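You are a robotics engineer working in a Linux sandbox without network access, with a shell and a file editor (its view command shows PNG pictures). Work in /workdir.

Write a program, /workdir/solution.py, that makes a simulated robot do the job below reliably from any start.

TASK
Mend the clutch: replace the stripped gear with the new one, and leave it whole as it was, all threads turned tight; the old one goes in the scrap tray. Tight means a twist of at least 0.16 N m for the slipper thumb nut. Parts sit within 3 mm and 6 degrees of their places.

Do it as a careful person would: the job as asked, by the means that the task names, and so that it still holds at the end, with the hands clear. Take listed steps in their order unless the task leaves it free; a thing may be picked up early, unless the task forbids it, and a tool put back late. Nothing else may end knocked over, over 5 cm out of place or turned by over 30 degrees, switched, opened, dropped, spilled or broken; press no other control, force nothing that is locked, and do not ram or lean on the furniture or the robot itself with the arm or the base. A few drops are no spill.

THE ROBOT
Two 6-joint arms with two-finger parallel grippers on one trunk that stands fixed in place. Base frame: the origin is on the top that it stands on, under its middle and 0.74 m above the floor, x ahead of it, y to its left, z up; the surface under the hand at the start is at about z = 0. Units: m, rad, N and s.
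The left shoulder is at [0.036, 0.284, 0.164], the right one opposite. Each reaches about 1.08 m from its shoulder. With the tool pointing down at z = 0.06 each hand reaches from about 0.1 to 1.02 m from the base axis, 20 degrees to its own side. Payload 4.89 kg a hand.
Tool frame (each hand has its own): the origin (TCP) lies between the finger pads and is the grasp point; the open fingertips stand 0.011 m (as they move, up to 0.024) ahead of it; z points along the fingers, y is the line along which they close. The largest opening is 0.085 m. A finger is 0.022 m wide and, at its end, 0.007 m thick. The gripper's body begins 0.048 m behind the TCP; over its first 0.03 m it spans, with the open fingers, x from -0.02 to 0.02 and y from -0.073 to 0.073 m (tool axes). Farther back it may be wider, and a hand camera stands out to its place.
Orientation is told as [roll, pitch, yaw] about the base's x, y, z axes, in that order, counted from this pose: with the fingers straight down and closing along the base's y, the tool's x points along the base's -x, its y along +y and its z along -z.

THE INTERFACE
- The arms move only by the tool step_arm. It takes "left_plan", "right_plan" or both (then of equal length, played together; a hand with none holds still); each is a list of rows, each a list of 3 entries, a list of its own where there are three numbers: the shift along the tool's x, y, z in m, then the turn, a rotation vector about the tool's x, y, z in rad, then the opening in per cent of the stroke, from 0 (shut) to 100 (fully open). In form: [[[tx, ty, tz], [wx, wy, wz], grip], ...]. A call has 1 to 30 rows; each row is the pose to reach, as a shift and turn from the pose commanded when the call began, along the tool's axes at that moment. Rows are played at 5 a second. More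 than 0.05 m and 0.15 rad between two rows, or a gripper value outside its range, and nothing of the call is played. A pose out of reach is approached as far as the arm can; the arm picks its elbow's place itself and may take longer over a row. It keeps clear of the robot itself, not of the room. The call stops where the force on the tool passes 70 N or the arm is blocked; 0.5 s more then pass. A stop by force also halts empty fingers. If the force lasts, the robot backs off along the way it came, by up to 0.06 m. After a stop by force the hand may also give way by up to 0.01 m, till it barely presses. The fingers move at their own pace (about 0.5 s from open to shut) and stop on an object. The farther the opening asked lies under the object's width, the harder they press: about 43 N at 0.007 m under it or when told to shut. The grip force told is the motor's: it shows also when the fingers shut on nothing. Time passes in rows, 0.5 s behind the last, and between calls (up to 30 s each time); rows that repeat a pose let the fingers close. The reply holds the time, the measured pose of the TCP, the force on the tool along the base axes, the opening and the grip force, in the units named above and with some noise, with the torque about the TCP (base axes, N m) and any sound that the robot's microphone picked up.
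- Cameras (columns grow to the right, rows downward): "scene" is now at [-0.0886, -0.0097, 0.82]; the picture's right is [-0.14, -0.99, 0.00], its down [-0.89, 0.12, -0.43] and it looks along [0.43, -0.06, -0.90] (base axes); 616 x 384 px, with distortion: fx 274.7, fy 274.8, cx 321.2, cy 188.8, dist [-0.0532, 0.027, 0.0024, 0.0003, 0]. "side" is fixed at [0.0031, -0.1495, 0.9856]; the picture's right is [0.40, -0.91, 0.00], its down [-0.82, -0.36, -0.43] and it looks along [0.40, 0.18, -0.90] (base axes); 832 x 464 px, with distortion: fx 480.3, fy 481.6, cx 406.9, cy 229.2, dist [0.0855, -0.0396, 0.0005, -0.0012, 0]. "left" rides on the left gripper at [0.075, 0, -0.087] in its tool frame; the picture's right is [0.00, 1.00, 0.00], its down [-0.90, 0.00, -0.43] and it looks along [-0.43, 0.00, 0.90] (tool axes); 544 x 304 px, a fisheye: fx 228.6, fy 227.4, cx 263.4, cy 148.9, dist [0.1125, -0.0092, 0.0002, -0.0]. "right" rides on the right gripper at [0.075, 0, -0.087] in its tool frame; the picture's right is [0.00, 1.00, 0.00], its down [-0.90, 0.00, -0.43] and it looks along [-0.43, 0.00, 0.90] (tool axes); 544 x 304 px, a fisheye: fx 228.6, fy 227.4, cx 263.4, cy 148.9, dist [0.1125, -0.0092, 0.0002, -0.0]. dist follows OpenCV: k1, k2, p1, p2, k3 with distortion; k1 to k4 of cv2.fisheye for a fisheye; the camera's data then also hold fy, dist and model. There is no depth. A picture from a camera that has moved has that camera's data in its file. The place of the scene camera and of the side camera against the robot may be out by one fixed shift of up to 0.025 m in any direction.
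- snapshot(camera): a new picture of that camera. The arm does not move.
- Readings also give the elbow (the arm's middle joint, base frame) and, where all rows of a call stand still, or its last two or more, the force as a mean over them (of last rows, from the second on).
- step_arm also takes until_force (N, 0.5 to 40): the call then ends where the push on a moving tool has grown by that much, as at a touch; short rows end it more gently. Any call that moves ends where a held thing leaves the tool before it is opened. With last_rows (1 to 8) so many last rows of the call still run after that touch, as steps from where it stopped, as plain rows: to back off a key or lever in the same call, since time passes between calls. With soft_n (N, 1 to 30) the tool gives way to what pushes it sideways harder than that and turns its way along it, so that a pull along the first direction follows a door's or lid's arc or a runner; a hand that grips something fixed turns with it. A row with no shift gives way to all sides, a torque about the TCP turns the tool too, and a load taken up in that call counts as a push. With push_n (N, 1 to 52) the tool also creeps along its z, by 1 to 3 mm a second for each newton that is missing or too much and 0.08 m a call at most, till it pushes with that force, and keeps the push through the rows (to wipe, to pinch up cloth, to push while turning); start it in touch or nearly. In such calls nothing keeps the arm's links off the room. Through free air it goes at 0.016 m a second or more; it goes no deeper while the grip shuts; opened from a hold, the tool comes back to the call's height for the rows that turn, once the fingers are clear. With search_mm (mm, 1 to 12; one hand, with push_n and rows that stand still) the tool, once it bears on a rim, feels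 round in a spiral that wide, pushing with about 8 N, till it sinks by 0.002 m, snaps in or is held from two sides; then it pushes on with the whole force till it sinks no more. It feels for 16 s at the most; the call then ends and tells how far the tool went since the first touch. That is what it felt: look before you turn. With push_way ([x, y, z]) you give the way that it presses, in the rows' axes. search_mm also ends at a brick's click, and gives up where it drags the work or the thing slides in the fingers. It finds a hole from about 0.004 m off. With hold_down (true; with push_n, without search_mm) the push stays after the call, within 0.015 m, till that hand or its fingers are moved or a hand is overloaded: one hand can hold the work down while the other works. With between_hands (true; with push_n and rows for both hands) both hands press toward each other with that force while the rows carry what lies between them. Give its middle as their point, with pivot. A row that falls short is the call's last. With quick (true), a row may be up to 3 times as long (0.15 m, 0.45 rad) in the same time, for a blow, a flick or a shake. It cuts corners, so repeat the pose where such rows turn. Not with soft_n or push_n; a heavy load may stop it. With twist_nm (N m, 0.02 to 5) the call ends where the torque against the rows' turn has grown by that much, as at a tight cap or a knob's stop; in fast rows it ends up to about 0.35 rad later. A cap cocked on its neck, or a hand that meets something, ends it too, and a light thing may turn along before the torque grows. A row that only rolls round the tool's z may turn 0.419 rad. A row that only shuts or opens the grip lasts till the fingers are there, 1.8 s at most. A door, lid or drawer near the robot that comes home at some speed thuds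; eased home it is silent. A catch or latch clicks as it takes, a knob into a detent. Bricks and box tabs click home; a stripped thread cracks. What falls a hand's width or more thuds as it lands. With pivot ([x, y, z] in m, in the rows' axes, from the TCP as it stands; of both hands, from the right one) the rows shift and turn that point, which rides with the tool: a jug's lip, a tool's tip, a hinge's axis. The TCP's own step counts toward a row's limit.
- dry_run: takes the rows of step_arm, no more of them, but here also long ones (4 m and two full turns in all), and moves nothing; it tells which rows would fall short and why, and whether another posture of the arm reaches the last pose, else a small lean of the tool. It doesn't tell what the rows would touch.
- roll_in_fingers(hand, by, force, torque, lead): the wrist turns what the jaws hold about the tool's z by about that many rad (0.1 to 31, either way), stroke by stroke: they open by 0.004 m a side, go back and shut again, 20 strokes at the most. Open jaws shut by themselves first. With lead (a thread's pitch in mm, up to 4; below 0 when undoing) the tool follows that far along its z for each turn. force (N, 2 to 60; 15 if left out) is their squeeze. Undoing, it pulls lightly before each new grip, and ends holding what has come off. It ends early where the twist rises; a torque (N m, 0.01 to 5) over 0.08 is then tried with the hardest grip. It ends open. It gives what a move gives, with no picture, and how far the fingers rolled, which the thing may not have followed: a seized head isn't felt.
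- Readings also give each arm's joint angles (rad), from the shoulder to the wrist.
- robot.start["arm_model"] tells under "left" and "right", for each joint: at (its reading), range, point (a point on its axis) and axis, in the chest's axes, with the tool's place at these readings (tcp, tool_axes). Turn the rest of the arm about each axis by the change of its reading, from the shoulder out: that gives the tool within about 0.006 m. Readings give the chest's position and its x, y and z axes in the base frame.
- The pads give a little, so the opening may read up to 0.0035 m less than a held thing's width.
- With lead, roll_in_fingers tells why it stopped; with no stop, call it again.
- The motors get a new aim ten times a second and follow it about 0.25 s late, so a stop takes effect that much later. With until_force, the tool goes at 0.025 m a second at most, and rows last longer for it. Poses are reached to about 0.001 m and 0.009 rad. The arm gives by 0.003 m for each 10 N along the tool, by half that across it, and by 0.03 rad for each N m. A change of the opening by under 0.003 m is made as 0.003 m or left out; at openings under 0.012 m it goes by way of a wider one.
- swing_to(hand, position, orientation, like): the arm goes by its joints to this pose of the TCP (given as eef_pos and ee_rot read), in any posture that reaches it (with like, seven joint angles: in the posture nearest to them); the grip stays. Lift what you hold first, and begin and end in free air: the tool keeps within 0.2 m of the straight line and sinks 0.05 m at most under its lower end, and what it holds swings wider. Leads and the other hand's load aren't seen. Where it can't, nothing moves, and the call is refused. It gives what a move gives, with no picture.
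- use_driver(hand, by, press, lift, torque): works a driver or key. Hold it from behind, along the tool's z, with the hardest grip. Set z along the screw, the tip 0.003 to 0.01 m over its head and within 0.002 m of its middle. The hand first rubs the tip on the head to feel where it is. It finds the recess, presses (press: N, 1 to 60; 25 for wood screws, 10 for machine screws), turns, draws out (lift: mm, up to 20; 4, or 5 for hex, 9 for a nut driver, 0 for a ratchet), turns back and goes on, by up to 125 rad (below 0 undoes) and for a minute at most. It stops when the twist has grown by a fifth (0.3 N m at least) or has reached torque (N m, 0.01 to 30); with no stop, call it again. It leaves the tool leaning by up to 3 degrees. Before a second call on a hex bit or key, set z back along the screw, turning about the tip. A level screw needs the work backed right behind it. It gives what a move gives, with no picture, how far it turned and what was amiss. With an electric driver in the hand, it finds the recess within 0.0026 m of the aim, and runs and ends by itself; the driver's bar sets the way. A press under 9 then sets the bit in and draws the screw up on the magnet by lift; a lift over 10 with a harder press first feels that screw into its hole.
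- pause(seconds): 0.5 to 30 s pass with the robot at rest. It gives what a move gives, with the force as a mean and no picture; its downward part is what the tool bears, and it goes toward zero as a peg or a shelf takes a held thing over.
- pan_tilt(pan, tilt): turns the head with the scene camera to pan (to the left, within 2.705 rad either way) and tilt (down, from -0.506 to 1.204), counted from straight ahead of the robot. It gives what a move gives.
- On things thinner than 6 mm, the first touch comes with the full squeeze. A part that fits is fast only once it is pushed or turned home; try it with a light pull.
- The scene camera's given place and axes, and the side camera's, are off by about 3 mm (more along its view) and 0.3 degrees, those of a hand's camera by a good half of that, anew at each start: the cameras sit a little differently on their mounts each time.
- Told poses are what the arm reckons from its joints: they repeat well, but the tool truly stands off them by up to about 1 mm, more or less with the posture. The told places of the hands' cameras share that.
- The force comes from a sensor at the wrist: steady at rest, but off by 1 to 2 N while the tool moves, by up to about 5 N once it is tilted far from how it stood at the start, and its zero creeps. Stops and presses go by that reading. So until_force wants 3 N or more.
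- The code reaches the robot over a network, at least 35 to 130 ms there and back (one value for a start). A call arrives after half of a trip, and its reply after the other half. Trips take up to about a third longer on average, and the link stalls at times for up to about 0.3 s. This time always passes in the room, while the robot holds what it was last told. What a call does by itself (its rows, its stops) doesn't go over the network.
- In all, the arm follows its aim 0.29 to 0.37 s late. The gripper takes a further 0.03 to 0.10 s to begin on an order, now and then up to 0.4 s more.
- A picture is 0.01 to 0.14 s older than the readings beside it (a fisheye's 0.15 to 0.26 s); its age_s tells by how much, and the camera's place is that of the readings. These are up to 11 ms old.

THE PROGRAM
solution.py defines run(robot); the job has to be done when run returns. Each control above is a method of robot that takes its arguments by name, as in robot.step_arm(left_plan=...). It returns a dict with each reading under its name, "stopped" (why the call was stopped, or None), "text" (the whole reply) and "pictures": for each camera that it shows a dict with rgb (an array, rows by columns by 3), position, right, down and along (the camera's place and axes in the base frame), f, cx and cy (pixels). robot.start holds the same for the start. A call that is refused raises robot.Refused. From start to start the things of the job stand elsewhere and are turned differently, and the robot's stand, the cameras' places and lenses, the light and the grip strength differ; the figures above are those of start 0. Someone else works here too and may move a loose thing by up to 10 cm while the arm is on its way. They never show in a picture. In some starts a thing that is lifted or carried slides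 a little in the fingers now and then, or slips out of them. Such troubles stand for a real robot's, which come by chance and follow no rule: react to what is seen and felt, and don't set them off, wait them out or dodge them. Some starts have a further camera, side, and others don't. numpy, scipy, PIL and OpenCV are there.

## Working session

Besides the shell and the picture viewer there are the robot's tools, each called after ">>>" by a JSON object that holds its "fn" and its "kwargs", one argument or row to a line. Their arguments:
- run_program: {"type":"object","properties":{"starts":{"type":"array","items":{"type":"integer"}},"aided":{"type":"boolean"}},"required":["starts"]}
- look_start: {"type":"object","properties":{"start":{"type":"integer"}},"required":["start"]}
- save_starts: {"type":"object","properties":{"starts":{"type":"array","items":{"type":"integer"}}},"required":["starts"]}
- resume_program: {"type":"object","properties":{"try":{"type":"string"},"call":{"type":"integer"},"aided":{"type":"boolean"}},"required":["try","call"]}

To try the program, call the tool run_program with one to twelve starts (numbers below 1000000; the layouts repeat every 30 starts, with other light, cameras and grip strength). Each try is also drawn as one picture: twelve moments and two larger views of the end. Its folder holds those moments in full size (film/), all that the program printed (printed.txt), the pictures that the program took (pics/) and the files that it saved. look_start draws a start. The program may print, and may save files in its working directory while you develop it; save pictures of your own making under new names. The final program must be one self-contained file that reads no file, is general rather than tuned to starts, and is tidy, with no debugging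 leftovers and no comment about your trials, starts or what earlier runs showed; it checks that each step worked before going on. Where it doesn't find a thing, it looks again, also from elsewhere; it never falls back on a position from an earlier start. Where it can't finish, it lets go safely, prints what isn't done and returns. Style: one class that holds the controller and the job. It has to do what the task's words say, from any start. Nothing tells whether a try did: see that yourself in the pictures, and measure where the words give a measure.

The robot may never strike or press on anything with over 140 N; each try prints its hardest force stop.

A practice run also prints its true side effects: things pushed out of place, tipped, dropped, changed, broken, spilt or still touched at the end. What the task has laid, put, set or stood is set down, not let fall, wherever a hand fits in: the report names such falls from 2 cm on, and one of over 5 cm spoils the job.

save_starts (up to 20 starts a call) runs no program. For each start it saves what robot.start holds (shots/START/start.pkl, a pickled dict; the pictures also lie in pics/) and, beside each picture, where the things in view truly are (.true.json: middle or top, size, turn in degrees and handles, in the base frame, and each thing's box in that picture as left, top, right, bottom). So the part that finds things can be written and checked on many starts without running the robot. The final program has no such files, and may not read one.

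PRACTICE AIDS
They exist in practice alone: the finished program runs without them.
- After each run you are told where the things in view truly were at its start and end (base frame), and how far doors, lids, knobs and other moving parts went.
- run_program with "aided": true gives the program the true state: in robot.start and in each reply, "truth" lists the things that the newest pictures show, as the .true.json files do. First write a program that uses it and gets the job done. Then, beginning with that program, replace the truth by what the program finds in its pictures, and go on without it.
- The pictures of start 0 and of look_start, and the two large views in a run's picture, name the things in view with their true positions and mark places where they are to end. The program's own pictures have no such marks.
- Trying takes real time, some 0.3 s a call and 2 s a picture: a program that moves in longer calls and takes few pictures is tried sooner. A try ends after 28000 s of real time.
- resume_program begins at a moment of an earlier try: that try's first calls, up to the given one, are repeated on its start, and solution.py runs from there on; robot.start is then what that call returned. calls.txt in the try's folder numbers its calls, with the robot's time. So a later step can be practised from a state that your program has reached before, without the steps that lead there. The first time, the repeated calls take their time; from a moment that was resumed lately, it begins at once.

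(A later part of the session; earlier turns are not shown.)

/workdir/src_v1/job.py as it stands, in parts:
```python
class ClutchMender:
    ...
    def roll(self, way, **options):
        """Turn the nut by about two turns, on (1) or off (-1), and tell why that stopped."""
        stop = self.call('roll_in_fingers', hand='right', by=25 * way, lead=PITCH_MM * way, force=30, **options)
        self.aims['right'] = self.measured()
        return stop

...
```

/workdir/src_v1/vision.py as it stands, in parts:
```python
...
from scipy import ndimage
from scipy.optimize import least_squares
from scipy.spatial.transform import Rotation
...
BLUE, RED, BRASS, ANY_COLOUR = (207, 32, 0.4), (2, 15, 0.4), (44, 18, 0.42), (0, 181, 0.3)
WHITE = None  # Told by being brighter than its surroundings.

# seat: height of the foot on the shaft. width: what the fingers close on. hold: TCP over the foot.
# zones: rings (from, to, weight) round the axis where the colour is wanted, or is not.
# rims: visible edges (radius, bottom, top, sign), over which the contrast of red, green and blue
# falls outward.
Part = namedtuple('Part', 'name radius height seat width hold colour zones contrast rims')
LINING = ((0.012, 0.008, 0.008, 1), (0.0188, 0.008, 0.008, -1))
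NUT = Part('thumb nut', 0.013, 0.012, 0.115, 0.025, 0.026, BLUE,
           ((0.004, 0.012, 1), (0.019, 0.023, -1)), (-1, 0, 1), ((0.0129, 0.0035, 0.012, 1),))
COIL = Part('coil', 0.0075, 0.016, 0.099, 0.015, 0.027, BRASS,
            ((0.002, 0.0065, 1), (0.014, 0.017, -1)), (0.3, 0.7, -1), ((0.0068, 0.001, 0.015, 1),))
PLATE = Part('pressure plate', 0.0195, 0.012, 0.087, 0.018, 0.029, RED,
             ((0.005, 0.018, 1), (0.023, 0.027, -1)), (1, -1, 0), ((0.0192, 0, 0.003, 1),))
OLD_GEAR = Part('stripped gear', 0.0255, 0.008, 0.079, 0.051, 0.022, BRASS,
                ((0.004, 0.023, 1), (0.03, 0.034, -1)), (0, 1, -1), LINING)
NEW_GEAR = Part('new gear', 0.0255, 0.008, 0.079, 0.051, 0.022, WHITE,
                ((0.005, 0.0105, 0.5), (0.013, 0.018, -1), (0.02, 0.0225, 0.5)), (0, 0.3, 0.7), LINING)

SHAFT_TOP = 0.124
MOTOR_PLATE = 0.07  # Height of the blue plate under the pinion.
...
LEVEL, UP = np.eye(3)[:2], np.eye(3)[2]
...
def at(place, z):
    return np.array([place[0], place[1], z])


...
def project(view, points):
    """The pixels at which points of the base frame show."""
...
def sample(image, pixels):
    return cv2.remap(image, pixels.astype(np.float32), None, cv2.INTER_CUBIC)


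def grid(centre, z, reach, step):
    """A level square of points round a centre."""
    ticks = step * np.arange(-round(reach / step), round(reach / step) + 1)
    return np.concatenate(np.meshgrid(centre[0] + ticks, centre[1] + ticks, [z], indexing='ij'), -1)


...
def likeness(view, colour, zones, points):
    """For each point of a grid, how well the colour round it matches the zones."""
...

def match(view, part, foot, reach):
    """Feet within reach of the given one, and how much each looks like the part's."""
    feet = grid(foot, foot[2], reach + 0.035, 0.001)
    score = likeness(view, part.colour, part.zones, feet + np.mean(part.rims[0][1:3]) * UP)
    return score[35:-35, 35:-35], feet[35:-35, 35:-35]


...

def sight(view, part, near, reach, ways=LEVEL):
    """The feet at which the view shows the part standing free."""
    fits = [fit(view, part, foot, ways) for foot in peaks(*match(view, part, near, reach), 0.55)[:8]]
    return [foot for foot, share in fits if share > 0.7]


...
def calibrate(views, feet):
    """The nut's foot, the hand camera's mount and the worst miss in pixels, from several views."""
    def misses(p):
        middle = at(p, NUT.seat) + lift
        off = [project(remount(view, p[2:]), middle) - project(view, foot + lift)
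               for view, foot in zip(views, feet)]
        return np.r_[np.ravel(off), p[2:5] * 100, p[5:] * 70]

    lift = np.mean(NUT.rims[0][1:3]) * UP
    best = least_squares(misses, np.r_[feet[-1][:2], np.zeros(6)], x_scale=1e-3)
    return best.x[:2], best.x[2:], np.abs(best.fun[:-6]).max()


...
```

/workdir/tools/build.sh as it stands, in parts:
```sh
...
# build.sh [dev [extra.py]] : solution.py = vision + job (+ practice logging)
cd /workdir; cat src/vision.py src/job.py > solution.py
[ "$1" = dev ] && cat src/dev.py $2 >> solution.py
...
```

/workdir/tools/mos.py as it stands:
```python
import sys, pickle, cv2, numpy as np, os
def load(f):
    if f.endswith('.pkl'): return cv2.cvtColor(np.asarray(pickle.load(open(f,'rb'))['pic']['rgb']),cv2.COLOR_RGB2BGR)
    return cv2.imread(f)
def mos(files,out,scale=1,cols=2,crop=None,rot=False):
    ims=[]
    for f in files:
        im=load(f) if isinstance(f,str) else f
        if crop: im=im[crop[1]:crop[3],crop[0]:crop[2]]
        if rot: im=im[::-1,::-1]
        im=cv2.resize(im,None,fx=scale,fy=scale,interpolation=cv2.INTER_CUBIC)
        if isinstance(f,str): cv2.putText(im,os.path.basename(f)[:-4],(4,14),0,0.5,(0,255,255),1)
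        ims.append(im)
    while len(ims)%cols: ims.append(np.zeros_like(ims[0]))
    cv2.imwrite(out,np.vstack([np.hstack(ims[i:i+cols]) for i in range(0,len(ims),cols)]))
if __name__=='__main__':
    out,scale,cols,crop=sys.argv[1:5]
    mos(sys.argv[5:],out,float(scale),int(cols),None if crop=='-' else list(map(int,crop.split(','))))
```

>>> {"fn": "run_program", "kwargs": {
  "starts": [120,121,122,123,124,125,126,127,128,129,130,139],
  "aided": true
}}

```text
start 120: the program ran to its end; ended at 461 s after 178 calls; force stops 0; side effects: sl worn was dropped, not set down; picture: runs/019_start120/film.png
truly, at the start (base frame, m): new gear middle [0.232, 0.137, 0.02], turned -109.0 degrees; pressure plate middle [0.24, 0.0, 0.093], turned -90.0 degrees; slipper coil middle [0.24, 0.0, 0.107], turned -90.0 degrees; slipper thumb nut middle [0.24, 0.0, 0.121], turned -90.0 degrees; stripped gear middle [0.24, 0.0, 0.083], turned -90.0 degrees; scrap tray top [0.332, -0.17, 0.004], turned -90.0 degrees; leaflet middle [0.556, 0.046, 0.133], turned -90.0 degrees; buggy wheel middle [0.6, -0.32, 0.013], turned 90.0 degrees; leaflet middle [0.519, 0.51, 0.133], turned -90.0 degrees; short green coil middle [0.323, 0.359, 0.042], turned -90.0 degrees; rod end middle [0.323, 0.305, 0.027], turned -90.0 degrees; buggy wheel middle [0.615, -0.4, 0.013], turned 115.0 degrees; scrap tray middle [0.332, -0.17, 0.012], turned -90.0 degrees; buggy wheel middle [0.53, -0.43, 0.013], turned 165.0 degrees
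truly, at the end (base frame, m): new gear middle [0.196, 0.221, 0.004], turned -97.0 degrees; pressure plate middle [0.294, 0.024, 0.011], turned -83.0 degrees; slipper coil middle [0.302, -0.037, 0.008], turned 1.0 degrees; slipper thumb nut middle [0.381, -0.088, 0.006], turned -10.0 degrees; stripped gear middle [0.291, -0.121, 0.028], turned -85.0 degrees; scrap tray top [0.332, -0.17, 0.004], turned -90.0 degrees; scrap tray middle [0.332, -0.17, 0.012], turned -90.0 degrees; leaflet middle [0.556, 0.046, 0.133], turned -90.0 degrees; clutch board middle [0.205, -0.205, 0.011], turned -90.0 degrees; gear board middle [0.274, 0.123, 0.011], turned -109.0 degrees; buggy wheel middle [0.6, -0.32, 0.013], turned 90.0 degrees; buggy wheel middle [0.53, -0.43, 0.013], turned 165.0 degrees; buggy wheel middle [0.615, -0.4, 0.013], turned 115.0 degrees; rod end middle [0.323, 0.305, 0.027], turned -90.0 degrees; spring cup middle [0.251, 0.305, 0.019], turned -90.0 degrees

start 121: the program ran to its end; ended at 456 s after 177 calls; force stops 0; side effects: sl worn was dropped, not set down; picture: runs/019_start121/film.png
truly, at the start (base frame, m): new gear middle [0.281, 0.189, 0.02], turned -84.0 degrees; pressure plate middle [0.24, 0.05, 0.093], turned -90.0 degrees; slipper coil middle [0.24, 0.05, 0.107], turned -90.0 degrees; slipper thumb nut middle [0.24, 0.05, 0.121], turned -90.0 degrees; stripped gear middle [0.24, 0.05, 0.083], turned -90.0 degrees; scrap tray top [0.332, -0.12, 0.004], turned -90.0 degrees; leaflet middle [0.519, 0.56, 0.133], turned -90.0 degrees; leaflet middle [0.569, 0.096, 0.133], turned -87.0 degrees; buggy wheel middle [0.6, -0.27, 0.013], turned 90.0 degrees; scrap tray middle [0.332, -0.12, 0.012], turned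 -90.0 degrees; buggy wheel middle [0.615, -0.35, 0.013], turned 115.0 degrees; short green coil middle [0.323, 0.409, 0.042], turned -90.0 degrees; buggy wheel middle [0.53, -0.38, 0.013], turned 165.0 degrees; rod end middle [0.323, 0.355, 0.027], turned -90.0 degrees
truly, at the end (base frame, m):

start 122: the program ran to its end; ended at 451 s after 173 calls; force stops 0; side effects: sl worn was dropped, not set down; picture: runs/019_start122/film.png
truly, at the start (base frame, m): new gear middle [0.261, 0.185, 0.02], turned -101.0 degrees; pressure plate middle [0.24, 0.0, 0.093], turned -90.0 degrees; slipper coil middle [0.24, 0.0, 0.107], turned -90.0 degrees; slipper thumb nut middle [0.24, 0.0, 0.121], turned -90.0 degrees; stripped gear middle [0.24, 0.0, 0.083], turned -90.0 degrees; scrap tray top [0.332, -0.17, 0.004], turned -90.0 degrees; leaflet middle [0.533, 0.059, 0.133], turned -92.0 degrees; rod end middle [0.323, 0.305, 0.027], turned -90.0 degrees; short green coil middle [0.323, 0.359, 0.042], turned -90.0 degrees; buggy wheel middle [0.6, -0.32, 0.013], turned 90.0 degrees; leaflet middle [0.519, 0.51, 0.133], turned -90.0 degrees; gear board middle [0.304, 0.177, 0.011], turned -101.0 degrees; scrap tray middle [0.332, -0.17, 0.012], turned -90.0 degrees; buggy wheel middle [0.615, -0.4, 0.013], turned 115.0 degrees; peg board middle [0.285, 0.332, 0.01], turned -90.0 degrees; spring cup middle [0.251, 0.305, 0.019], turned -90.0 degrees
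truly, at the end (base frame, m): new gear middle [0.382, 0.044, 0.004], turned -43.0 degrees; pressure plate middle [0.311, 0.078, 0.006], turned -121.0 degrees; slipper coil middle [0.412, -0.052, 0.007], turned 146.0 degrees; slipper thumb nut middle [0.336, 0.119, 0.006], turned -167.0 degrees; stripped gear middle [0.314, 0.042, 0.006], turned -70.0 degrees; scrap tray top [0.332, -0.171, 0.004], turned -89.0 degrees; gear board middle [0.304, 0.177, 0.011], turned -101.0 degrees; leaflet middle [0.533, 0.059, 0.133], turned -92.0 degrees; rod end middle [0.323, 0.305, 0.027], turned -90.0 degrees; spring cup middle [0.251, 0.305, 0.019], turned -90.0 degrees; short green coil middle [0.323, 0.359, 0.042], turned -90.0 degrees; peg board middle [0.285, 0.332, 0.01], turned -90.0 degrees; preload collar middle [0.251, 0.359, 0.013], turned -90.0 degrees; scrap tray middle [0.332, -0.171, 0.012], turned -89.0 degrees; clutch board middle [0.205, -0.205, 0.011], turned -90.0 degrees; leaflet middle [0.519, 0.51, 0.133], turned -90.0 degrees

start 123: the program ran to its end; ended at 450 s after 179 calls; force stops 0; side effects: sl worn was dropped, not set down; picture: runs/019_start123/film.png
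truly, at the start (base frame, m): new gear middle [0.163, 0.155, 0.02], turned -100.0 degrees; pressure plate middle [0.24, 0.0, 0.093], turned -90.0 degrees; slipper coil middle [0.24, 0.0, 0.107], turned -90.0 degrees; slipper thumb nut middle [0.24, 0.0, 0.121], turned -90.0 degrees; stripped gear middle [0.24, 0.0, 0.083], turned -90.0 degrees; scrap tray top [0.332, -0.17, 0.004], turned -90.0 degrees; buggy wheel middle [0.6, -0.32, 0.013], turned 90.0 degrees; buggy wheel middle [0.615, -0.4, 0.013], turned 115.0 degrees; buggy wheel middle [0.53, -0.43, 0.013], turned 165.0 degrees; buggy wheel middle [0.59, -0.48, 0.013], turned 140.0 degrees; leaflet middle [0.568, 0.002, 0.133], turned -94.0 degrees; rod end middle [0.323, 0.305, 0.027], turned -90.0 degrees; short green coil middle [0.323, 0.359, 0.042], turned -90.0 degrees; leaflet middle [0.519, 0.51, 0.133], turned -90.0 degrees
truly, at the end (base frame, m):

start 124: the program ran to its end; ended at 414 s after 162 calls; force stops 0; side effects: sl worn was dropped, not set down; picture: runs/019_start124/film.png
truly, at the start (base frame, m): new gear middle [0.176, 0.146, 0.02], turned -91.0 degrees; pressure plate middle [0.19, -0.05, 0.093], turned -90.0 degrees; slipper coil middle [0.19, -0.05, 0.107], turned -90.0 degrees; slipper thumb nut middle [0.19, -0.05, 0.121], turned -90.0 degrees; stripped gear middle [0.19, -0.05, 0.083], turned -90.0 degrees; scrap tray top [0.282, -0.22, 0.004], turned -90.0 degrees; leaflet middle [0.491, 0.005, 0.133], turned -88.0 degrees; buggy wheel middle [0.55, -0.37, 0.013], turned 90.0 degrees; buggy wheel middle [0.48, -0.48, 0.013], turned 165.0 degrees; buggy wheel middle [0.565, -0.45, 0.013], turned 115.0 degrees; buggy wheel middle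 [0.54, -0.53, 0.013], turned 140.0 degrees; rod end middle [0.273, 0.255, 0.027], turned -90.0 degrees; leaflet middle [0.469, 0.46, 0.133], turned -90.0 degrees; short green coil middle [0.273, 0.309, 0.042], turned -90.0 degrees
truly, at the end (base frame, m):

start 125: the program ran to its end; ended at 442 s after 175 calls; force stops 0; side effects: sl worn was dropped, not set down; picture: runs/019_start125/film.png
truly, at the start (base frame, m): new gear middle [0.198, 0.207, 0.02], turned -92.0 degrees; pressure plate middle [0.24, 0.05, 0.093], turned -90.0 degrees; slipper coil middle [0.24, 0.05, 0.107], turned -90.0 degrees; slipper thumb nut middle [0.24, 0.05, 0.121], turned -90.0 degrees; stripped gear middle [0.24, 0.05, 0.083], turned -90.0 degrees; scrap tray top [0.332, -0.12, 0.004], turned -90.0 degrees; leaflet middle [0.542, 0.042, 0.133], turned -86.0 degrees; short green coil middle [0.323, 0.409, 0.042], turned -90.0 degrees; leaflet middle [0.519, 0.56, 0.133], turned -90.0 degrees; rod end middle [0.323, 0.355, 0.027], turned -90.0 degrees; buggy wheel middle [0.6, -0.27, 0.013], turned 90.0 degrees; scrap tray middle [0.332, -0.12, 0.012], turned -90.0 degrees; spring cup middle [0.251, 0.355, 0.019], turned -90.0 degrees; peg board middle [0.285, 0.382, 0.01], turned -90.0 degrees; preload collar middle [0.251, 0.409, 0.013], turned -90.0 degrees
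truly, at the end (base frame, m): new gear middle [0.22, 0.178, 0.012], turned -115.0 degrees; pressure plate middle [0.35, 0.032, 0.006], turned -129.0 degrees; slipper coil middle [0.346, -0.042, 0.007], turned 4.0 degrees; slipper thumb nut middle [0.357, -0.153, 0.01], turned -137.0 degrees; stripped gear middle [0.319, -0.029, 0.011], turned -137.0 degrees; scrap tray top [0.332, -0.121, 0.004], turned -90.0 degrees; scrap tray middle [0.332, -0.121, 0.012], turned -90.0 degrees; clutch board middle [0.205, -0.155, 0.011], turned -90.0 degrees; leaflet middle [0.542, 0.042, 0.133], turned -86.0 degrees; buggy wheel middle [0.6, -0.27, 0.013], turned 90.0 degrees; buggy wheel middle [0.53, -0.38, 0.013], turned 165.0 degrees; buggy wheel middle [0.615, -0.35, 0.013], turned 115.0 degrees; buggy wheel middle [0.59, -0.43, 0.013], turned 140.0 degrees; gear board middle [0.242, 0.206, 0.011], turned -93.0 degrees

start 126: the program ran to its end; ended at 443 s after 179 calls; force stops 0; side effects: sl worn was dropped, not set down; picture: runs/019_start126/film.png
truly, at the start (base frame, m): new gear middle [0.095, 0.137, 0.02], turned -76.0 degrees; pressure plate middle [0.24, 0.0, 0.093], turned -90.0 degrees; slipper coil middle [0.24, 0.0, 0.107], turned -90.0 degrees; slipper thumb nut middle [0.24, 0.0, 0.121], turned -90.0 degrees; stripped gear middle [0.24, 0.0, 0.083], turned -90.0 degrees; scrap tray top [0.332, -0.17, 0.004], turned -90.0 degrees; leaflet middle [0.529, -0.059, 0.133], turned -91.0 degrees; rod end middle [0.323, 0.305, 0.027], turned -90.0 degrees; short green coil middle [0.323, 0.359, 0.042], turned -90.0 degrees; leaflet middle [0.519, 0.51, 0.133], turned -90.0 degrees; buggy wheel middle [0.6, -0.32, 0.013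], turned 90.0 degrees; peg board middle [0.285, 0.332, 0.01], turned -90.0 degrees; spring cup middle [0.251, 0.305, 0.019], turned -90.0 degrees; buggy wheel middle [0.615, -0.4, 0.013], turned 115.0 degrees; buggy wheel middle [0.53, -0.43, 0.013], turned 165.0 degrees; scrap tray middle [0.332, -0.17, 0.012], turned -90.0 degrees
truly, at the end (base frame, m): new gear middle [0.157, 0.059, 0.004], turned 31.0 degrees; pressure plate middle [0.307, -0.015, 0.006], turned -133.0 degrees; slipper coil middle [0.352, -0.009, 0.007], turned -98.0 degrees; slipper thumb nut middle [0.326, 0.053, 0.012], turned -169.0 degrees; stripped gear middle [0.33, -0.171, 0.008], turned -135.0 degrees; scrap tray top [0.332, -0.17, 0.004], turned -90.0 degrees; leaflet middle [0.529, -0.059, 0.133], turned -91.0 degrees; gear board middle [0.137, 0.148, 0.011], turned -76.0 degrees; scrap tray middle [0.332, -0.17, 0.012], turned -90.0 degrees; rod end middle [0.323, 0.305, 0.027], turned -90.0 degrees; spring cup middle [0.251, 0.305, 0.019], turned -90.0 degrees; peg board middle [0.285, 0.332, 0.01], turned -90.0 degrees; clutch board middle [0.205, -0.205, 0.011], turned -90.0 degrees; short green coil middle [0.323, 0.359, 0.042], turned -90.0 degrees; preload collar middle [0.251, 0.359, 0.013], turned -90.0 degrees

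start 127: the program ran to its end; ended at 427 s after 164 calls; force stops 0; side effects: sl worn was dropped, not set down; picture: runs/019_start127/film.png
truly, at the start (base frame, m): new gear middle [0.184, 0.177, 0.02], turned -76.0 degrees; pressure plate middle [0.24, 0.0, 0.093], turned -90.0 degrees; slipper coil middle [0.24, 0.0, 0.107], turned -90.0 degrees; slipper thumb nut middle [0.24, 0.0, 0.121], turned -90.0 degrees; stripped gear middle [0.24, 0.0, 0.083], turned -90.0 degrees; scrap tray top [0.332, -0.17, 0.004], turned -90.0 degrees; leaflet middle [0.558, -0.033, 0.133], turned -96.0 degrees; rod end middle [0.323, 0.305, 0.027], turned -90.0 degrees; short green coil middle [0.323, 0.359, 0.042], turned -90.0 degrees; buggy wheel middle [0.6, -0.32, 0.013], turned 90.0 degrees; leaflet middle [0.519, 0.51, 0.133], turned -90.0 degrees; scrap tray middle [0.332, -0.17, 0.012], turned -90.0 degrees; buggy wheel middle [0.615, -0.4, 0.013], turned 115.0 degrees; buggy wheel middle [0.53, -0.43, 0.013], turned 165.0 degrees; peg board middle [0.285, 0.332, 0.01], turned -90.0 degrees; spring cup middle [0.251, 0.305, 0.019], turned -90.0 degrees
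truly, at the end (base frame, m): new gear middle [0.072, 0.014, 0.004], turned 105.0 degrees; pressure plate middle [0.337, 0.032, 0.006], turned -103.0 degrees; slipper coil middle [0.44, -0.083, 0.007], turned -86.0 degrees; slipper thumb nut middle [0.406, 0.015, 0.006], turned 10.0 degrees; stripped gear middle [0.326, -0.164, 0.008], turned -128.0 degrees; scrap tray top [0.332, -0.17, 0.004], turned -90.0 degrees; leaflet middle [0.558, -0.034, 0.133], turned -96.0 degrees; scrap tray middle [0.332, -0.17, 0.012], turned -90.0 degrees; gear board middle [0.227, 0.187, 0.011], turned -76.0 degrees; rod end middle [0.323, 0.305, 0.027], turned -90.0 degrees; clutch board middle [0.205, -0.205, 0.011], turned -90.0 degrees; spring cup middle [0.251, 0.305, 0.019], turned -90.0 degrees; short green coil middle [0.323, 0.359, 0.042], turned -90.0 degrees; peg board middle [0.285, 0.332, 0.01], turned -90.0 degrees; preload collar middle [0.251, 0.359, 0.013], turned -90.0 degrees; buggy wheel middle [0.6, -0.32, 0.013], turned 90.0 degrees

start 128: the program ran to its end; ended at 444 s after 178 calls; force stops 0; side effects: sl worn was dropped, not set down; picture: runs/019_start128/film.png
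truly, at the start (base frame, m): new gear middle [0.261, 0.135, 0.02], turned -119.0 degrees; pressure plate middle [0.24, -0.05, 0.093], turned -90.0 degrees; slipper coil middle [0.24, -0.05, 0.107], turned -90.0 degrees; slipper thumb nut middle [0.24, -0.05, 0.121], turned -90.0 degrees; stripped gear middle [0.24, -0.05, 0.083], turned -90.0 degrees; scrap tray top [0.332, -0.22, 0.004], turned -90.0 degrees; leaflet middle [0.512, -0.052, 0.133], turned -91.0 degrees; buggy wheel middle [0.6, -0.37, 0.013], turned 90.0 degrees; buggy wheel middle [0.53, -0.48, 0.013], turned 165.0 degrees; scrap tray middle [0.332, -0.22, 0.012], turned -90.0 degrees; rod end middle [0.323, 0.255, 0.027], turned -90.0 degrees; gear board middle [0.3, 0.113, 0.011], turned -119.0 degrees; short green coil middle [0.323, 0.309, 0.042], turned -90.0 degrees; buggy wheel middle [0.615, -0.45, 0.013], turned 115.0 degrees
truly, at the end (base frame, m): new gear middle [0.253, 0.067, 0.004], turned -126.0 degrees; pressure plate middle [0.377, -0.042, 0.006], turned 39.0 degrees; slipper coil middle [0.39, -0.074, 0.008], turned -98.0 degrees; slipper thumb nut middle [0.363, 0.003, 0.006], turned 72.0 degrees; stripped gear middle [0.328, -0.207, 0.008], turned -134.0 degrees; scrap tray top [0.332, -0.22, 0.004], turned -90.0 degrees; leaflet middle [0.512, -0.052, 0.133], turned -91.0 degrees; gear board middle [0.3, 0.114, 0.011], turned -119.0 degrees; scrap tray middle [0.332, -0.22, 0.012], turned -90.0 degrees; rod end middle [0.323, 0.255, 0.027], turned -90.0 degrees; spring cup middle [0.251, 0.255, 0.019], turned -90.0 degrees; short green coil middle [0.323, 0.309, 0.042], turned -90.0 degrees; peg board middle [0.285, 0.282, 0.01], turned -90.0 degrees; clutch board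 middle [0.205, -0.255, 0.011], turned -90.0 degrees; preload collar middle [0.251, 0.309, 0.013], turned -90.0 degrees

start 129: the program ran to its end; ended at 454 s after 176 calls; force stops 0; side effects: sl worn was dropped, not set down; picture: runs/019_start129/film.png
truly, at the start (base frame, m): new gear middle [0.165, 0.215, 0.02], turned -107.0 degrees; pressure plate middle [0.19, 0.05, 0.093], turned -90.0 degrees; slipper coil middle [0.19, 0.05, 0.107], turned -90.0 degrees; slipper thumb nut middle [0.19, 0.05, 0.121], turned -90.0 degrees; stripped gear middle [0.19, 0.05, 0.083], turned -90.0 degrees; scrap tray top [0.282, -0.12, 0.004], turned -90.0 degrees; leaflet middle [0.525, 0.02, 0.133], turned -90.0 degrees; leaflet middle [0.469, 0.56, 0.133], turned -90.0 degrees; short green coil middle [0.273, 0.409, 0.042], turned -90.0 degrees; scrap tray middle [0.282, -0.12, 0.012], turned -90.0 degrees; rod end middle [0.273, 0.355, 0.027], turned -90.0 degrees; buggy wheel middle [0.55, -0.27, 0.013], turned 90.0 degrees; peg board middle [0.235, 0.382, 0.01], turned -90.0 degrees; spring cup middle [0.201, 0.355, 0.019], turned -90.0 degrees; buggy wheel middle [0.565, -0.35, 0.013], turned 115.0 degrees
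truly, at the end (base frame, m):

start 130: the program ran to its end; ended at 433 s after 166 calls; force stops 0; side effects: sl worn was dropped, not set down; picture: runs/019_start130/film.png
truly, at the start (base frame, m): new gear middle [0.065, 0.199, 0.02], turned -74.0 degrees; pressure plate middle [0.19, 0.1, 0.093], turned -90.0 degrees; slipper coil middle [0.19, 0.1, 0.107], turned -90.0 degrees; slipper thumb nut middle [0.19, 0.1, 0.121], turned -90.0 degrees; stripped gear middle [0.19, 0.1, 0.083], turned -90.0 degrees; scrap tray top [0.282, -0.07, 0.004], turned -90.0 degrees; leaflet middle [0.469, 0.61, 0.133], turned -90.0 degrees; leaflet middle [0.488, 0.065, 0.133], turned -84.0 degrees; short green coil middle [0.273, 0.459, 0.042], turned -90.0 degrees; rod end middle [0.273, 0.405, 0.027], turned -90.0 degrees; peg board middle [0.235, 0.432, 0.01], turned -90.0 degrees; preload collar middle [0.201, 0.459, 0.013], turned -90.0 degrees; spring cup middle [0.201, 0.405, 0.019], turned -90.0 degrees
truly, at the end (base frame, m): new gear middle [0.102, 0.166, 0.01], turned -95.0 degrees; pressure plate middle [0.263, 0.113, 0.006], turned -122.0 degrees; slipper coil middle [0.396, -0.052, 0.007], turned 6.0 degrees; slipper thumb nut middle [0.355, 0.049, 0.006], turned -87.0 degrees; stripped gear middle [0.267, -0.045, 0.008], turned -60.0 degrees; scrap tray top [0.282, -0.07, 0.004], turned -90.0 degrees; leaflet middle [0.488, 0.065, 0.133], turned -84.0 degrees; scrap tray middle [0.282, -0.07, 0.012], turned -90.0 degrees; clutch board middle [0.155, -0.105, 0.011], turned -90.0 degrees; gear board middle [0.107, 0.211, 0.011], turned -74.0 degrees; buggy wheel middle [0.55, -0.22, 0.013], turned 90.0 degrees; rod end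 middle [0.273, 0.405, 0.027], turned -90.0 degrees; spring cup middle [0.201, 0.405, 0.019], turned -90.0 degrees; buggy wheel middle [0.48, -0.33, 0.013], turned 165.0 degrees; peg board middle [0.235, 0.432, 0.01], turned -90.0 degrees; short green coil middle [0.273, 0.459, 0.042], turned -90.0 degrees

start 139: the program ran to its end; ended at 454 s after 178 calls; force stops 0; side effects: sl worn was dropped, not set down; picture: runs/019_start139/film.png
truly, at the start (base frame, m): new gear middle [0.194, 0.146, 0.02], turned -115.0 degrees; pressure plate middle [0.14, -0.05, 0.093], turned -90.0 degrees; slipper coil middle [0.14, -0.05, 0.107], turned -90.0 degrees; slipper thumb nut middle [0.14, -0.05, 0.121], turned -90.0 degrees; stripped gear middle [0.14, -0.05, 0.083], turned -90.0 degrees; scrap tray top [0.232, -0.22, 0.004], turned -90.0 degrees; buggy wheel middle [0.5, -0.37, 0.013], turned 90.0 degrees; buggy wheel middle [0.515, -0.45, 0.013], turned 115.0 degrees; leaflet middle [0.464, -0.095, 0.133], turned -94.0 degrees; buggy wheel middle [0.43, -0.48, 0.013], turned 165.0 degrees; buggy wheel middle [0.49, -0.53, 0.013], turned 140.0 degrees
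truly, at the end (base frame, m): new gear middle [0.298, 0.219, 0.004], turned -3.0 degrees; pressure plate middle [0.244, -0.047, 0.006], turned 176.0 degrees; slipper coil middle [0.289, -0.015, 0.008], turned -97.0 degrees; slipper thumb nut middle [0.243, -0.109, 0.006], turned 116.0 degrees; stripped gear middle [0.171, -0.177, 0.028], turned -93.0 degrees; scrap tray top [0.232, -0.22, 0.004], turned -90.0 degrees; scrap tray middle [0.232, -0.22, 0.012], turned -90.0 degrees; leaflet middle [0.464, -0.095, 0.133], turned -94.0 degrees; clutch board middle [0.105, -0.255, 0.011], turned -90.0 degrees; gear board middle [0.234, 0.128, 0.011], turned -115.0 degrees; rod end middle [0.224, 0.257, 0.027], turned -89.0 degrees; buggy wheel middle [0.5, -0.37, 0.013], turned 90.0 degrees; spring cup middle [0.151, 0.255, 0.019], turned -89.0 degrees; peg board middle [0.185, 0.284, 0.01], turned -88.0 degrees; short green coil middle [0.223, 0.311, 0.042], turned -89.0 degrees; buggy wheel middle [0.43, -0.48, 0.013], turned 165.0 degrees
```

```bash
cd /workdir; for d in runs/019*; do echo -n "${d#runs/019_start} $(grep STATE $d/log.txt | cut -d' ' -f4): "; grep -E "^(DROP|ERR|NOT|Trace)" $d/log.txt | sed -E 's/DROP (slipper |pressure |thumb )*//; s/ gear//; s/ [0-9]+ [0-9]+ \[.*\] -> \[[^,]*, [^,]*, ([^]]*)\]/ z\1/' | tr '\n' ';'; echo; done; grep LANDED runs/019_start125/log.txt
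```

```text
120 117: nut z0.006 0;coil z0.008 0;plate z0.011 16;stripped z0.028 180;new z0.004 0;
121 119: nut z0.16 1;coil z0.107 0;plate z0.093 0;stripped z0.083 0;new z0.02 0;
122 112: nut z0.006 0;coil z0.007 90;plate z0.006 0;stripped z0.006 4;new z0.004 180;
123 118: nut z0.161 1;coil z0.007 90;plate z0.157 0;stripped z0.083 0;new z0.02 0;
124 116: nut z0.012 90;coil z0.007 90;plate z0.019 53;stripped z0.004 180;new z0.162 0;
125 114: nut z0.01 0;coil z0.007 90;plate z0.006 180;stripped z0.011 17;new z0.012 0;
126 117: nut z0.012 90;coil z0.007 90;plate z0.006 0;stripped z0.008 0;new z0.004 0;
127 115: nut z0.006 180;coil z0.007 90;plate z0.006 0;stripped z0.008 0;new z0.004 180;
128 117: nut z0.006 180;coil z0.008 180;plate z0.006 180;stripped z0.008 0;new z0.004 0;
129 115: nut z0.159 1;coil z0.107 0;plate z0.093 0;stripped z0.083 0;new z0.02 0;
130 117: nut z0.006 0;coil z0.007 90;plate z0.006 0;stripped z0.008 0;new z0.01 15;
139 117: nut z0.006 0;coil z0.008 0;plate z0.006 0;stripped z0.028 0;new z0.004 0;
LANDED new gear [-0.0199  0.1281  0.012 ] {'yaw': -115.0, 'tilt': 0, 'foot_top_z': [0.008, 0.016]}
LANDED stripped gear [ 0.0791 -0.0789  0.011 ] {'yaw': -137.0, 'tilt': 17, 'foot_top_z': [-0.003, 0.025]}
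LANDED pressure plate [ 0.1101 -0.0179  0.006 ] {'yaw': -129.0, 'tilt': 180, 'foot_top_z': [0.0, 0.012]}
LANDED slipper coil [ 0.1061 -0.0919  0.007 ] {'yaw': 4.0, 'tilt': 90, 'foot_top_z': [-0.002, 0.017]}
LANDED slipper thumb nut [ 0.1171 -0.2029  0.01  ] {'yaw': -137.0, 'tilt': 0, 'foot_top_z': [0.004, 0.016]}
```

```bash
cd /workdir && python3 tools/mos.py /tmp/a.png 1.6 3 150,60,490,330 $(for s in 121 123 124 129 120 139; do printf "runs/019_start$s/%03d.pkl " $(grep STATE runs/019_start$s/log.txt | cut -d' ' -f4); done)
```

```text
(no output)
```

View /tmp/a.png

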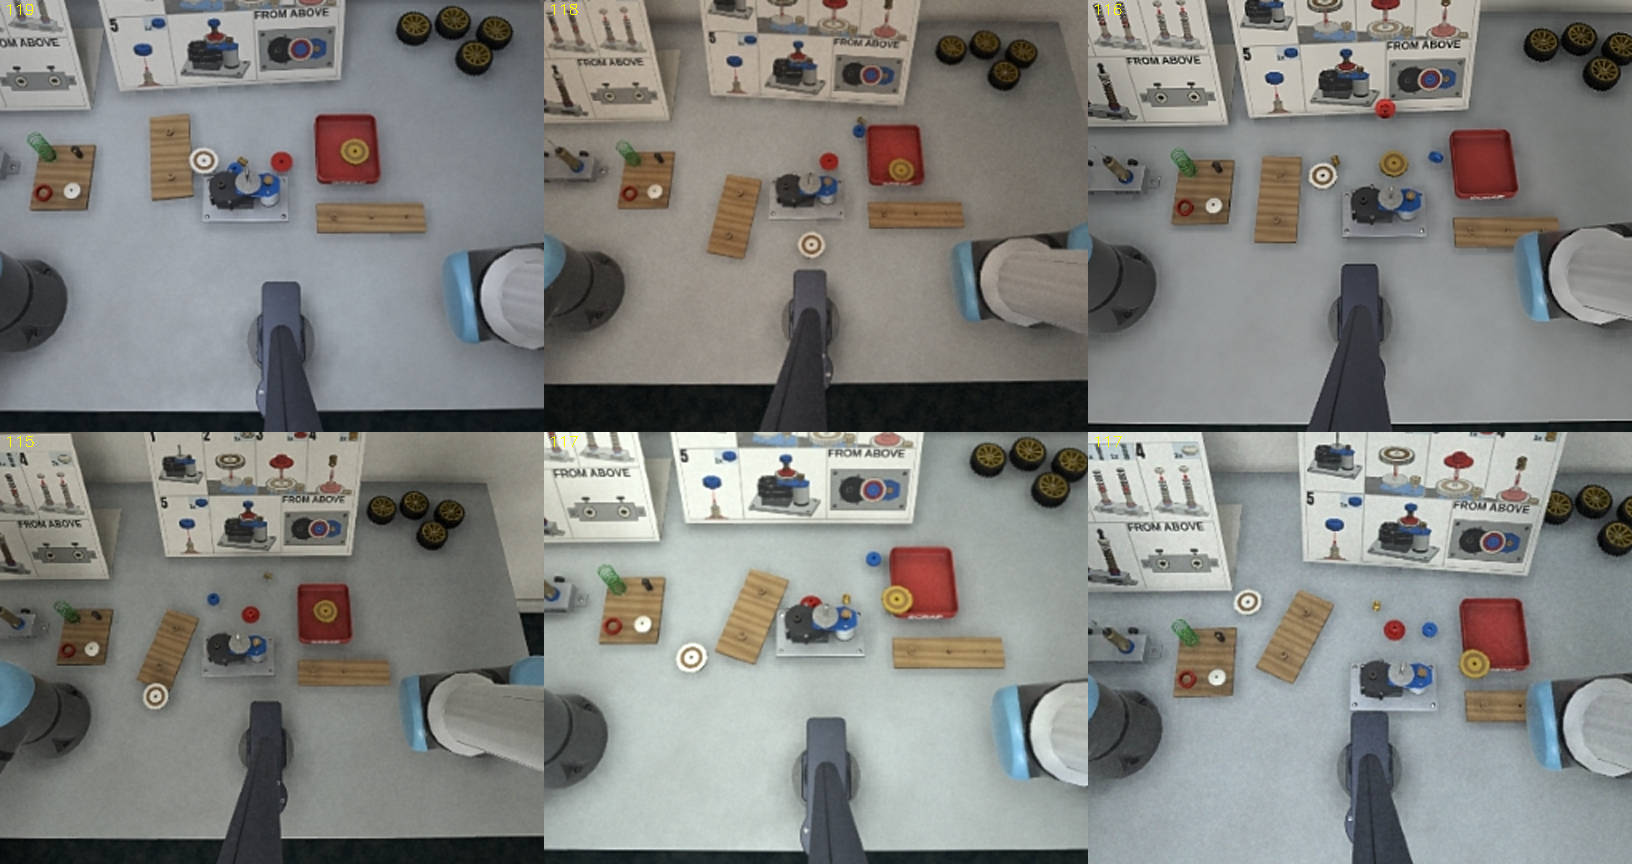

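```bash
cd /workdir && python3 - <<'EOF'
s=open('src/vision.py').read()
def rep(a,b):
    global s
    assert s.count(a)==1,(s.count(a),a)
    s=s.replace(a,b)
def between(a,b,new):
    global s
    i=s.index(a); j=s.index(b,i); s=s[:i]+new+s[j:]
between("# seat: height","SHAFT_TOP =",'''# seat: height of the foot on the shaft. width: what the fingers close on. hold: TCP over the foot.
# zones: rings (from, to, weight) round the axis where the colour is wanted, or is not.
# outlines: the circles (radius, height) that span an outline, the widest two first, and the mix of
# red, green and blue that falls outward over it.
Part = namedtuple('Part', 'name radius height seat width hold colour zones outlines')
NUT = Part('thumb nut', 0.0125, 0.012, 0.115, 0.025, 0.026, BLUE, ((0.004, 0.012, 1), (0.019, 0.023, -1)),
           ((((0.0129, 0.0035), (0.0129, 0.012), (0.007, 0)), (-1, 0, 1)),))
COIL = Part('coil', 0.0075, 0.016, 0.099, 0.015, 0.027, BRASS, ((0.002, 0.0065, 1), (0.014, 0.017, -1)),
            ((((0.0068, 0.001), (0.0068, 0.015)), (0.3, 0.7, -1)),))
PLATE = Part('pressure plate', 0.0195, 0.012, 0.087, 0.018, 0.029, RED, ((0.005, 0.018, 1), (0.023, 0.027, -1)),
             ((((0.0192, 0), (0.0192, 0.003), (0.009, 0.012)), (1, -1, 0)),))
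OLD_GEAR = Part('stripped gear', 0.0255, 0.008, 0.079, 0.051, 0.022, BRASS, ((0.004, 0.023, 1), (0.03, 0.034, -1)),
                ((((0.012, 0.008),), (0, 1, -1)), (((0.0188, 0.008),), (0, -1, 1))))
NEW_GEAR = Part('new gear', 0.0255, 0.008, 0.079, 0.051, 0.022, WHITE,
                ((0.005, 0.0105, 0.5), (0.013, 0.018, -1), (0.02, 0.0225, 0.5)),
                ((((0.012, 0.008),), (0, 0.3, 0.7)), (((0.0188, 0.008),), (0, -0.3, -0.7))))

''')
between("def match(","def sight(",'''def waist(part):
    """How far over its foot the part's outline is widest."""
    return np.mean([height for _, height in part.outlines[0][0][:2]])


def match(view, part, foot, reach):
    """Feet within reach of the given one, and how much each looks like the part's."""
    feet = grid(foot, foot[2], reach + 0.035, 0.001)
    score = likeness(view, part.colour, part.zones, feet + waist(part) * UP)
    return score[35:-35, 35:-35], feet[35:-35, 35:-35]


def placed(points, lie):
    """Points of a part in the base frame. A lie is the part's foot and a level rotation vector."""
    return lie[:3] + Rotation.from_rotvec([*lie[3:], 0]).apply(points)


def solid(circles):
    angles = np.linspace(0, 2 * np.pi, 90, endpoint=False)
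    return np.vstack([np.c_[r * np.cos(angles), r * np.sin(angles), z + 0 * angles] for r, z in circles])


def trace(view, part, lie, span):
    """Edges within span pixels of the outlines: rows of the part's point, pixel, normal and steepness."""
    steps = np.arange(-span - 2, span + 2.01, 0.25)
    edges = []
    for circles, mix in part.outlines:
        points = solid(circles)
        corners = cv2.convexHull(np.float32(project(view, placed(points, lie))), returnPoints=False)[:, 0]
        hull = points[[*corners, corners[0]]]
        length = np.r_[0, np.linalg.norm(np.diff(hull, axis=0), axis=1).cumsum()]
        rim = interp1d(length / length[-1], hull, axis=0)(np.arange(90) / 90)
        pixels = project(view, placed(rim, lie))
        tangent = np.roll(pixels, 1, axis=0) - np.roll(pixels, -1, axis=0)
        normal = tangent[:, ::-1] * (-1, 1) / np.linalg.norm(tangent, axis=1, keepdims=True)
        colours = sample(view.rgb, pixels[:, None] + steps[:, None] * normal[:, None])
        profile = colours @ np.float32(mix) / (np.abs(colours).max(2) + 0.05) ** 0.6
        fall = -np.gradient(cv2.GaussianBlur(profile, (17, 1), 3), axis=1)
        steepest = 8 + fall[:, 8:-8].argmax(1)
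        before, peak, after = (fall[np.arange(len(rim)), steepest + i] for i in (-1, 0, 1))
        shift = steps[steepest] + 0.125 * (after - before) / np.maximum(2 * peak - before - after, 1e-6)
        edges.append(np.c_[rim, pixels + shift[:, None] * normal, normal, peak * (peak >= np.maximum(before, after))])
    return np.vstack(edges)


def fit_lie(views, part, lie, ways, jaws=None):
    """Change a lie along the given ways till the outlines fit; also tell what share of them does.

    With jaws, the line along which fingers hold the part, only the outlines between them count.
    """
    def misses(change):
        return np.concatenate([
            np.sum((project(view, placed(rows[:, :3], lie + change @ ways)) - rows[:, 3:5]) * rows[:, 5:7], axis=1)
            for view, rows in zip(views, clear)])

    for span in (4, 2.5, 1.5):
        edges = [trace(view, part, lie, span) for view in views]
        if jaws is not None:
            edges = [rows[np.abs(rows[:, :3] @ jaws) < part.width / 2 - 0.002] for rows in edges]
        clear = [rows[rows[:, 7] > 0.004] for rows in edges]
        if min(map(len, clear)) < 6:
            return lie, 0
        best = least_squares(misses, np.zeros(len(ways)), loss='soft_l1', f_scale=0.3, x_scale='jac', ftol=1e-3)
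        lie = lie + best.x @ ways
    return lie, np.sum(np.abs(best.fun) < 1) / sum(map(len, edges))


def fit(view, part, foot, ways=LEVEL, jaws=None):
    """The same for the foot of a part that stands upright."""
    lie, share = fit_lie([view], part, np.r_[foot, 0, 0], ways @ np.eye(3, 5), jaws)
    return lie[:3], share


def find_lie(views, part, near):
    """How a part lies near a place, any way up and on top of anything, and what share of it fits."""
    def best_at(z):
        scores, feet = zip(*(match(view, part, at(near, z), 0.025) for view in views))
        score = ndimage.gaussian_filter(np.mean(scores, axis=0), 3)
        return score.max(), tuple(feet[0][np.unravel_index(score.argmax(), score.shape)])

    middle = max(map(best_at, np.arange(-0.004, 0.05, 0.003)))[1] + waist(part) * UP
    turns = [(0, 0), (np.pi, 0)] + [(tilt * np.cos(way), tilt * np.sin(way)) for tilt in (0.7, 1.6)
                                    for way in np.arange(8) * np.pi / 4]
    fits = [fit_lie(views, part, np.r_[placed(-waist(part) * UP, np.r_[middle, turn]), turn], np.eye(5))
            for turn in turns]
    return middle, fits


''')
rep("np.mean(NUT.rims[0][1:3]) * UP","waist(NUT) * UP")
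rep("from scipy.optimize import","from scipy.interpolate import interp1d\nfrom scipy.optimize import")
open('src/vision.py','w').write(s)
EOF
time python3 tools/t6.py
```

```text
S err                  17 [-0.32 -0.08  0.32] [-0.6  -0.    0.23] [0.1  0.27 0.67]
loose coil hi          18 [0.83 0.95 0.99] [0.87 1.   1.  ] [0.   1.   1.41] [0.23 0.72 1.69] [0.5  0.69 0.71] [0.21 0.29 0.43]
loose coil lo          18 [0. 1. 1.] [0. 1. 1.] [2.   3.16 5.83] [0.1  0.45 5.83] [0.5  0.79 0.99] [0.21 0.39 1.  ]
loose new hi           16 [1. 1. 1.] [1. 1. 1.] [0.   0.   1.41] [0.17 0.5  0.89] [0.27 0.34 0.59] [0.17 0.27 0.36]
loose new lo           16 [1. 1. 1.] [1. 1. 1.] [0.   0.   1.41] [0.28 0.48 0.91] [0.34 0.36 0.46] [0.17 0.23 0.34]
loose nut hi           16 [1. 1. 1.] [0.9 1.  1. ] [1.   2.24 4.  ] [0.07 0.71 2.12] [0.36 0.52 0.96] [0.26 0.34 0.5 ]
loose nut lo           16 [1. 1. 1.] [0.89 0.93 1.  ] [1.41 3.16 4.12] [0.13 0.61 1.18] [0.   0.   0.36] [0.   0.   0.17]
loose plate hi         17 [1. 1. 1.] [1. 1. 1.] [1.   2.   2.83] [0.12 0.75 1.38] [0.19 0.22 0.45] [0.13 0.14 0.29]
loose plate lo         17 [0.32 1.   1.  ] [0.21 1.   1.  ] [1.   2.   5.39] [0.08 0.49 4.96] [0.12 0.22 0.26] [0.08 0.14 0.23]
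shaft coil False       32 [-0.22 -0.17 -0.08] [0.   0.03 0.27] [-149.93    0.      9.03] [0.11 0.19 0.27]
shaft coil True        16 [0.39 0.43 0.5 ] [0.36 0.66 0.81] [-4.12 -2.14 -0.53] [0.39 0.43 0.5 ]
shaft new False        65 [-0.15 -0.    0.09] [0.06 0.28 0.82] [-5.67  0.56  7.83] [0.33 0.45 0.6 ]
shaft nut False        48 [0. 0. 0.] [0.   0.11 0.2 ] [-7.97 -2.39  7.43] [0. 0. 0.]
shaft nut True         17 [1. 1. 1.] [0.9  0.99 1.  ] [-0.22  0.29  1.25] [1. 1. 1.]
shaft plate False      16 [0. 0. 0.] [0.   0.04 0.28] [ 0.    4.42 14.05] [0. 0. 0.]
shaft plate True       16 [0.93 0.94 0.95] [0.76 0.94 0.96] [-0.53  0.48  1.54] [0.93 0.94 0.95]
shaft stripped True    16 [0.84 0.87 0.89] [0.69 0.89 0.92] [-0.89 -0.18  0.78] [0.84 0.87 0.89]
real	0m12.614s
user	0m12.471s
sys	0m0.310s
```

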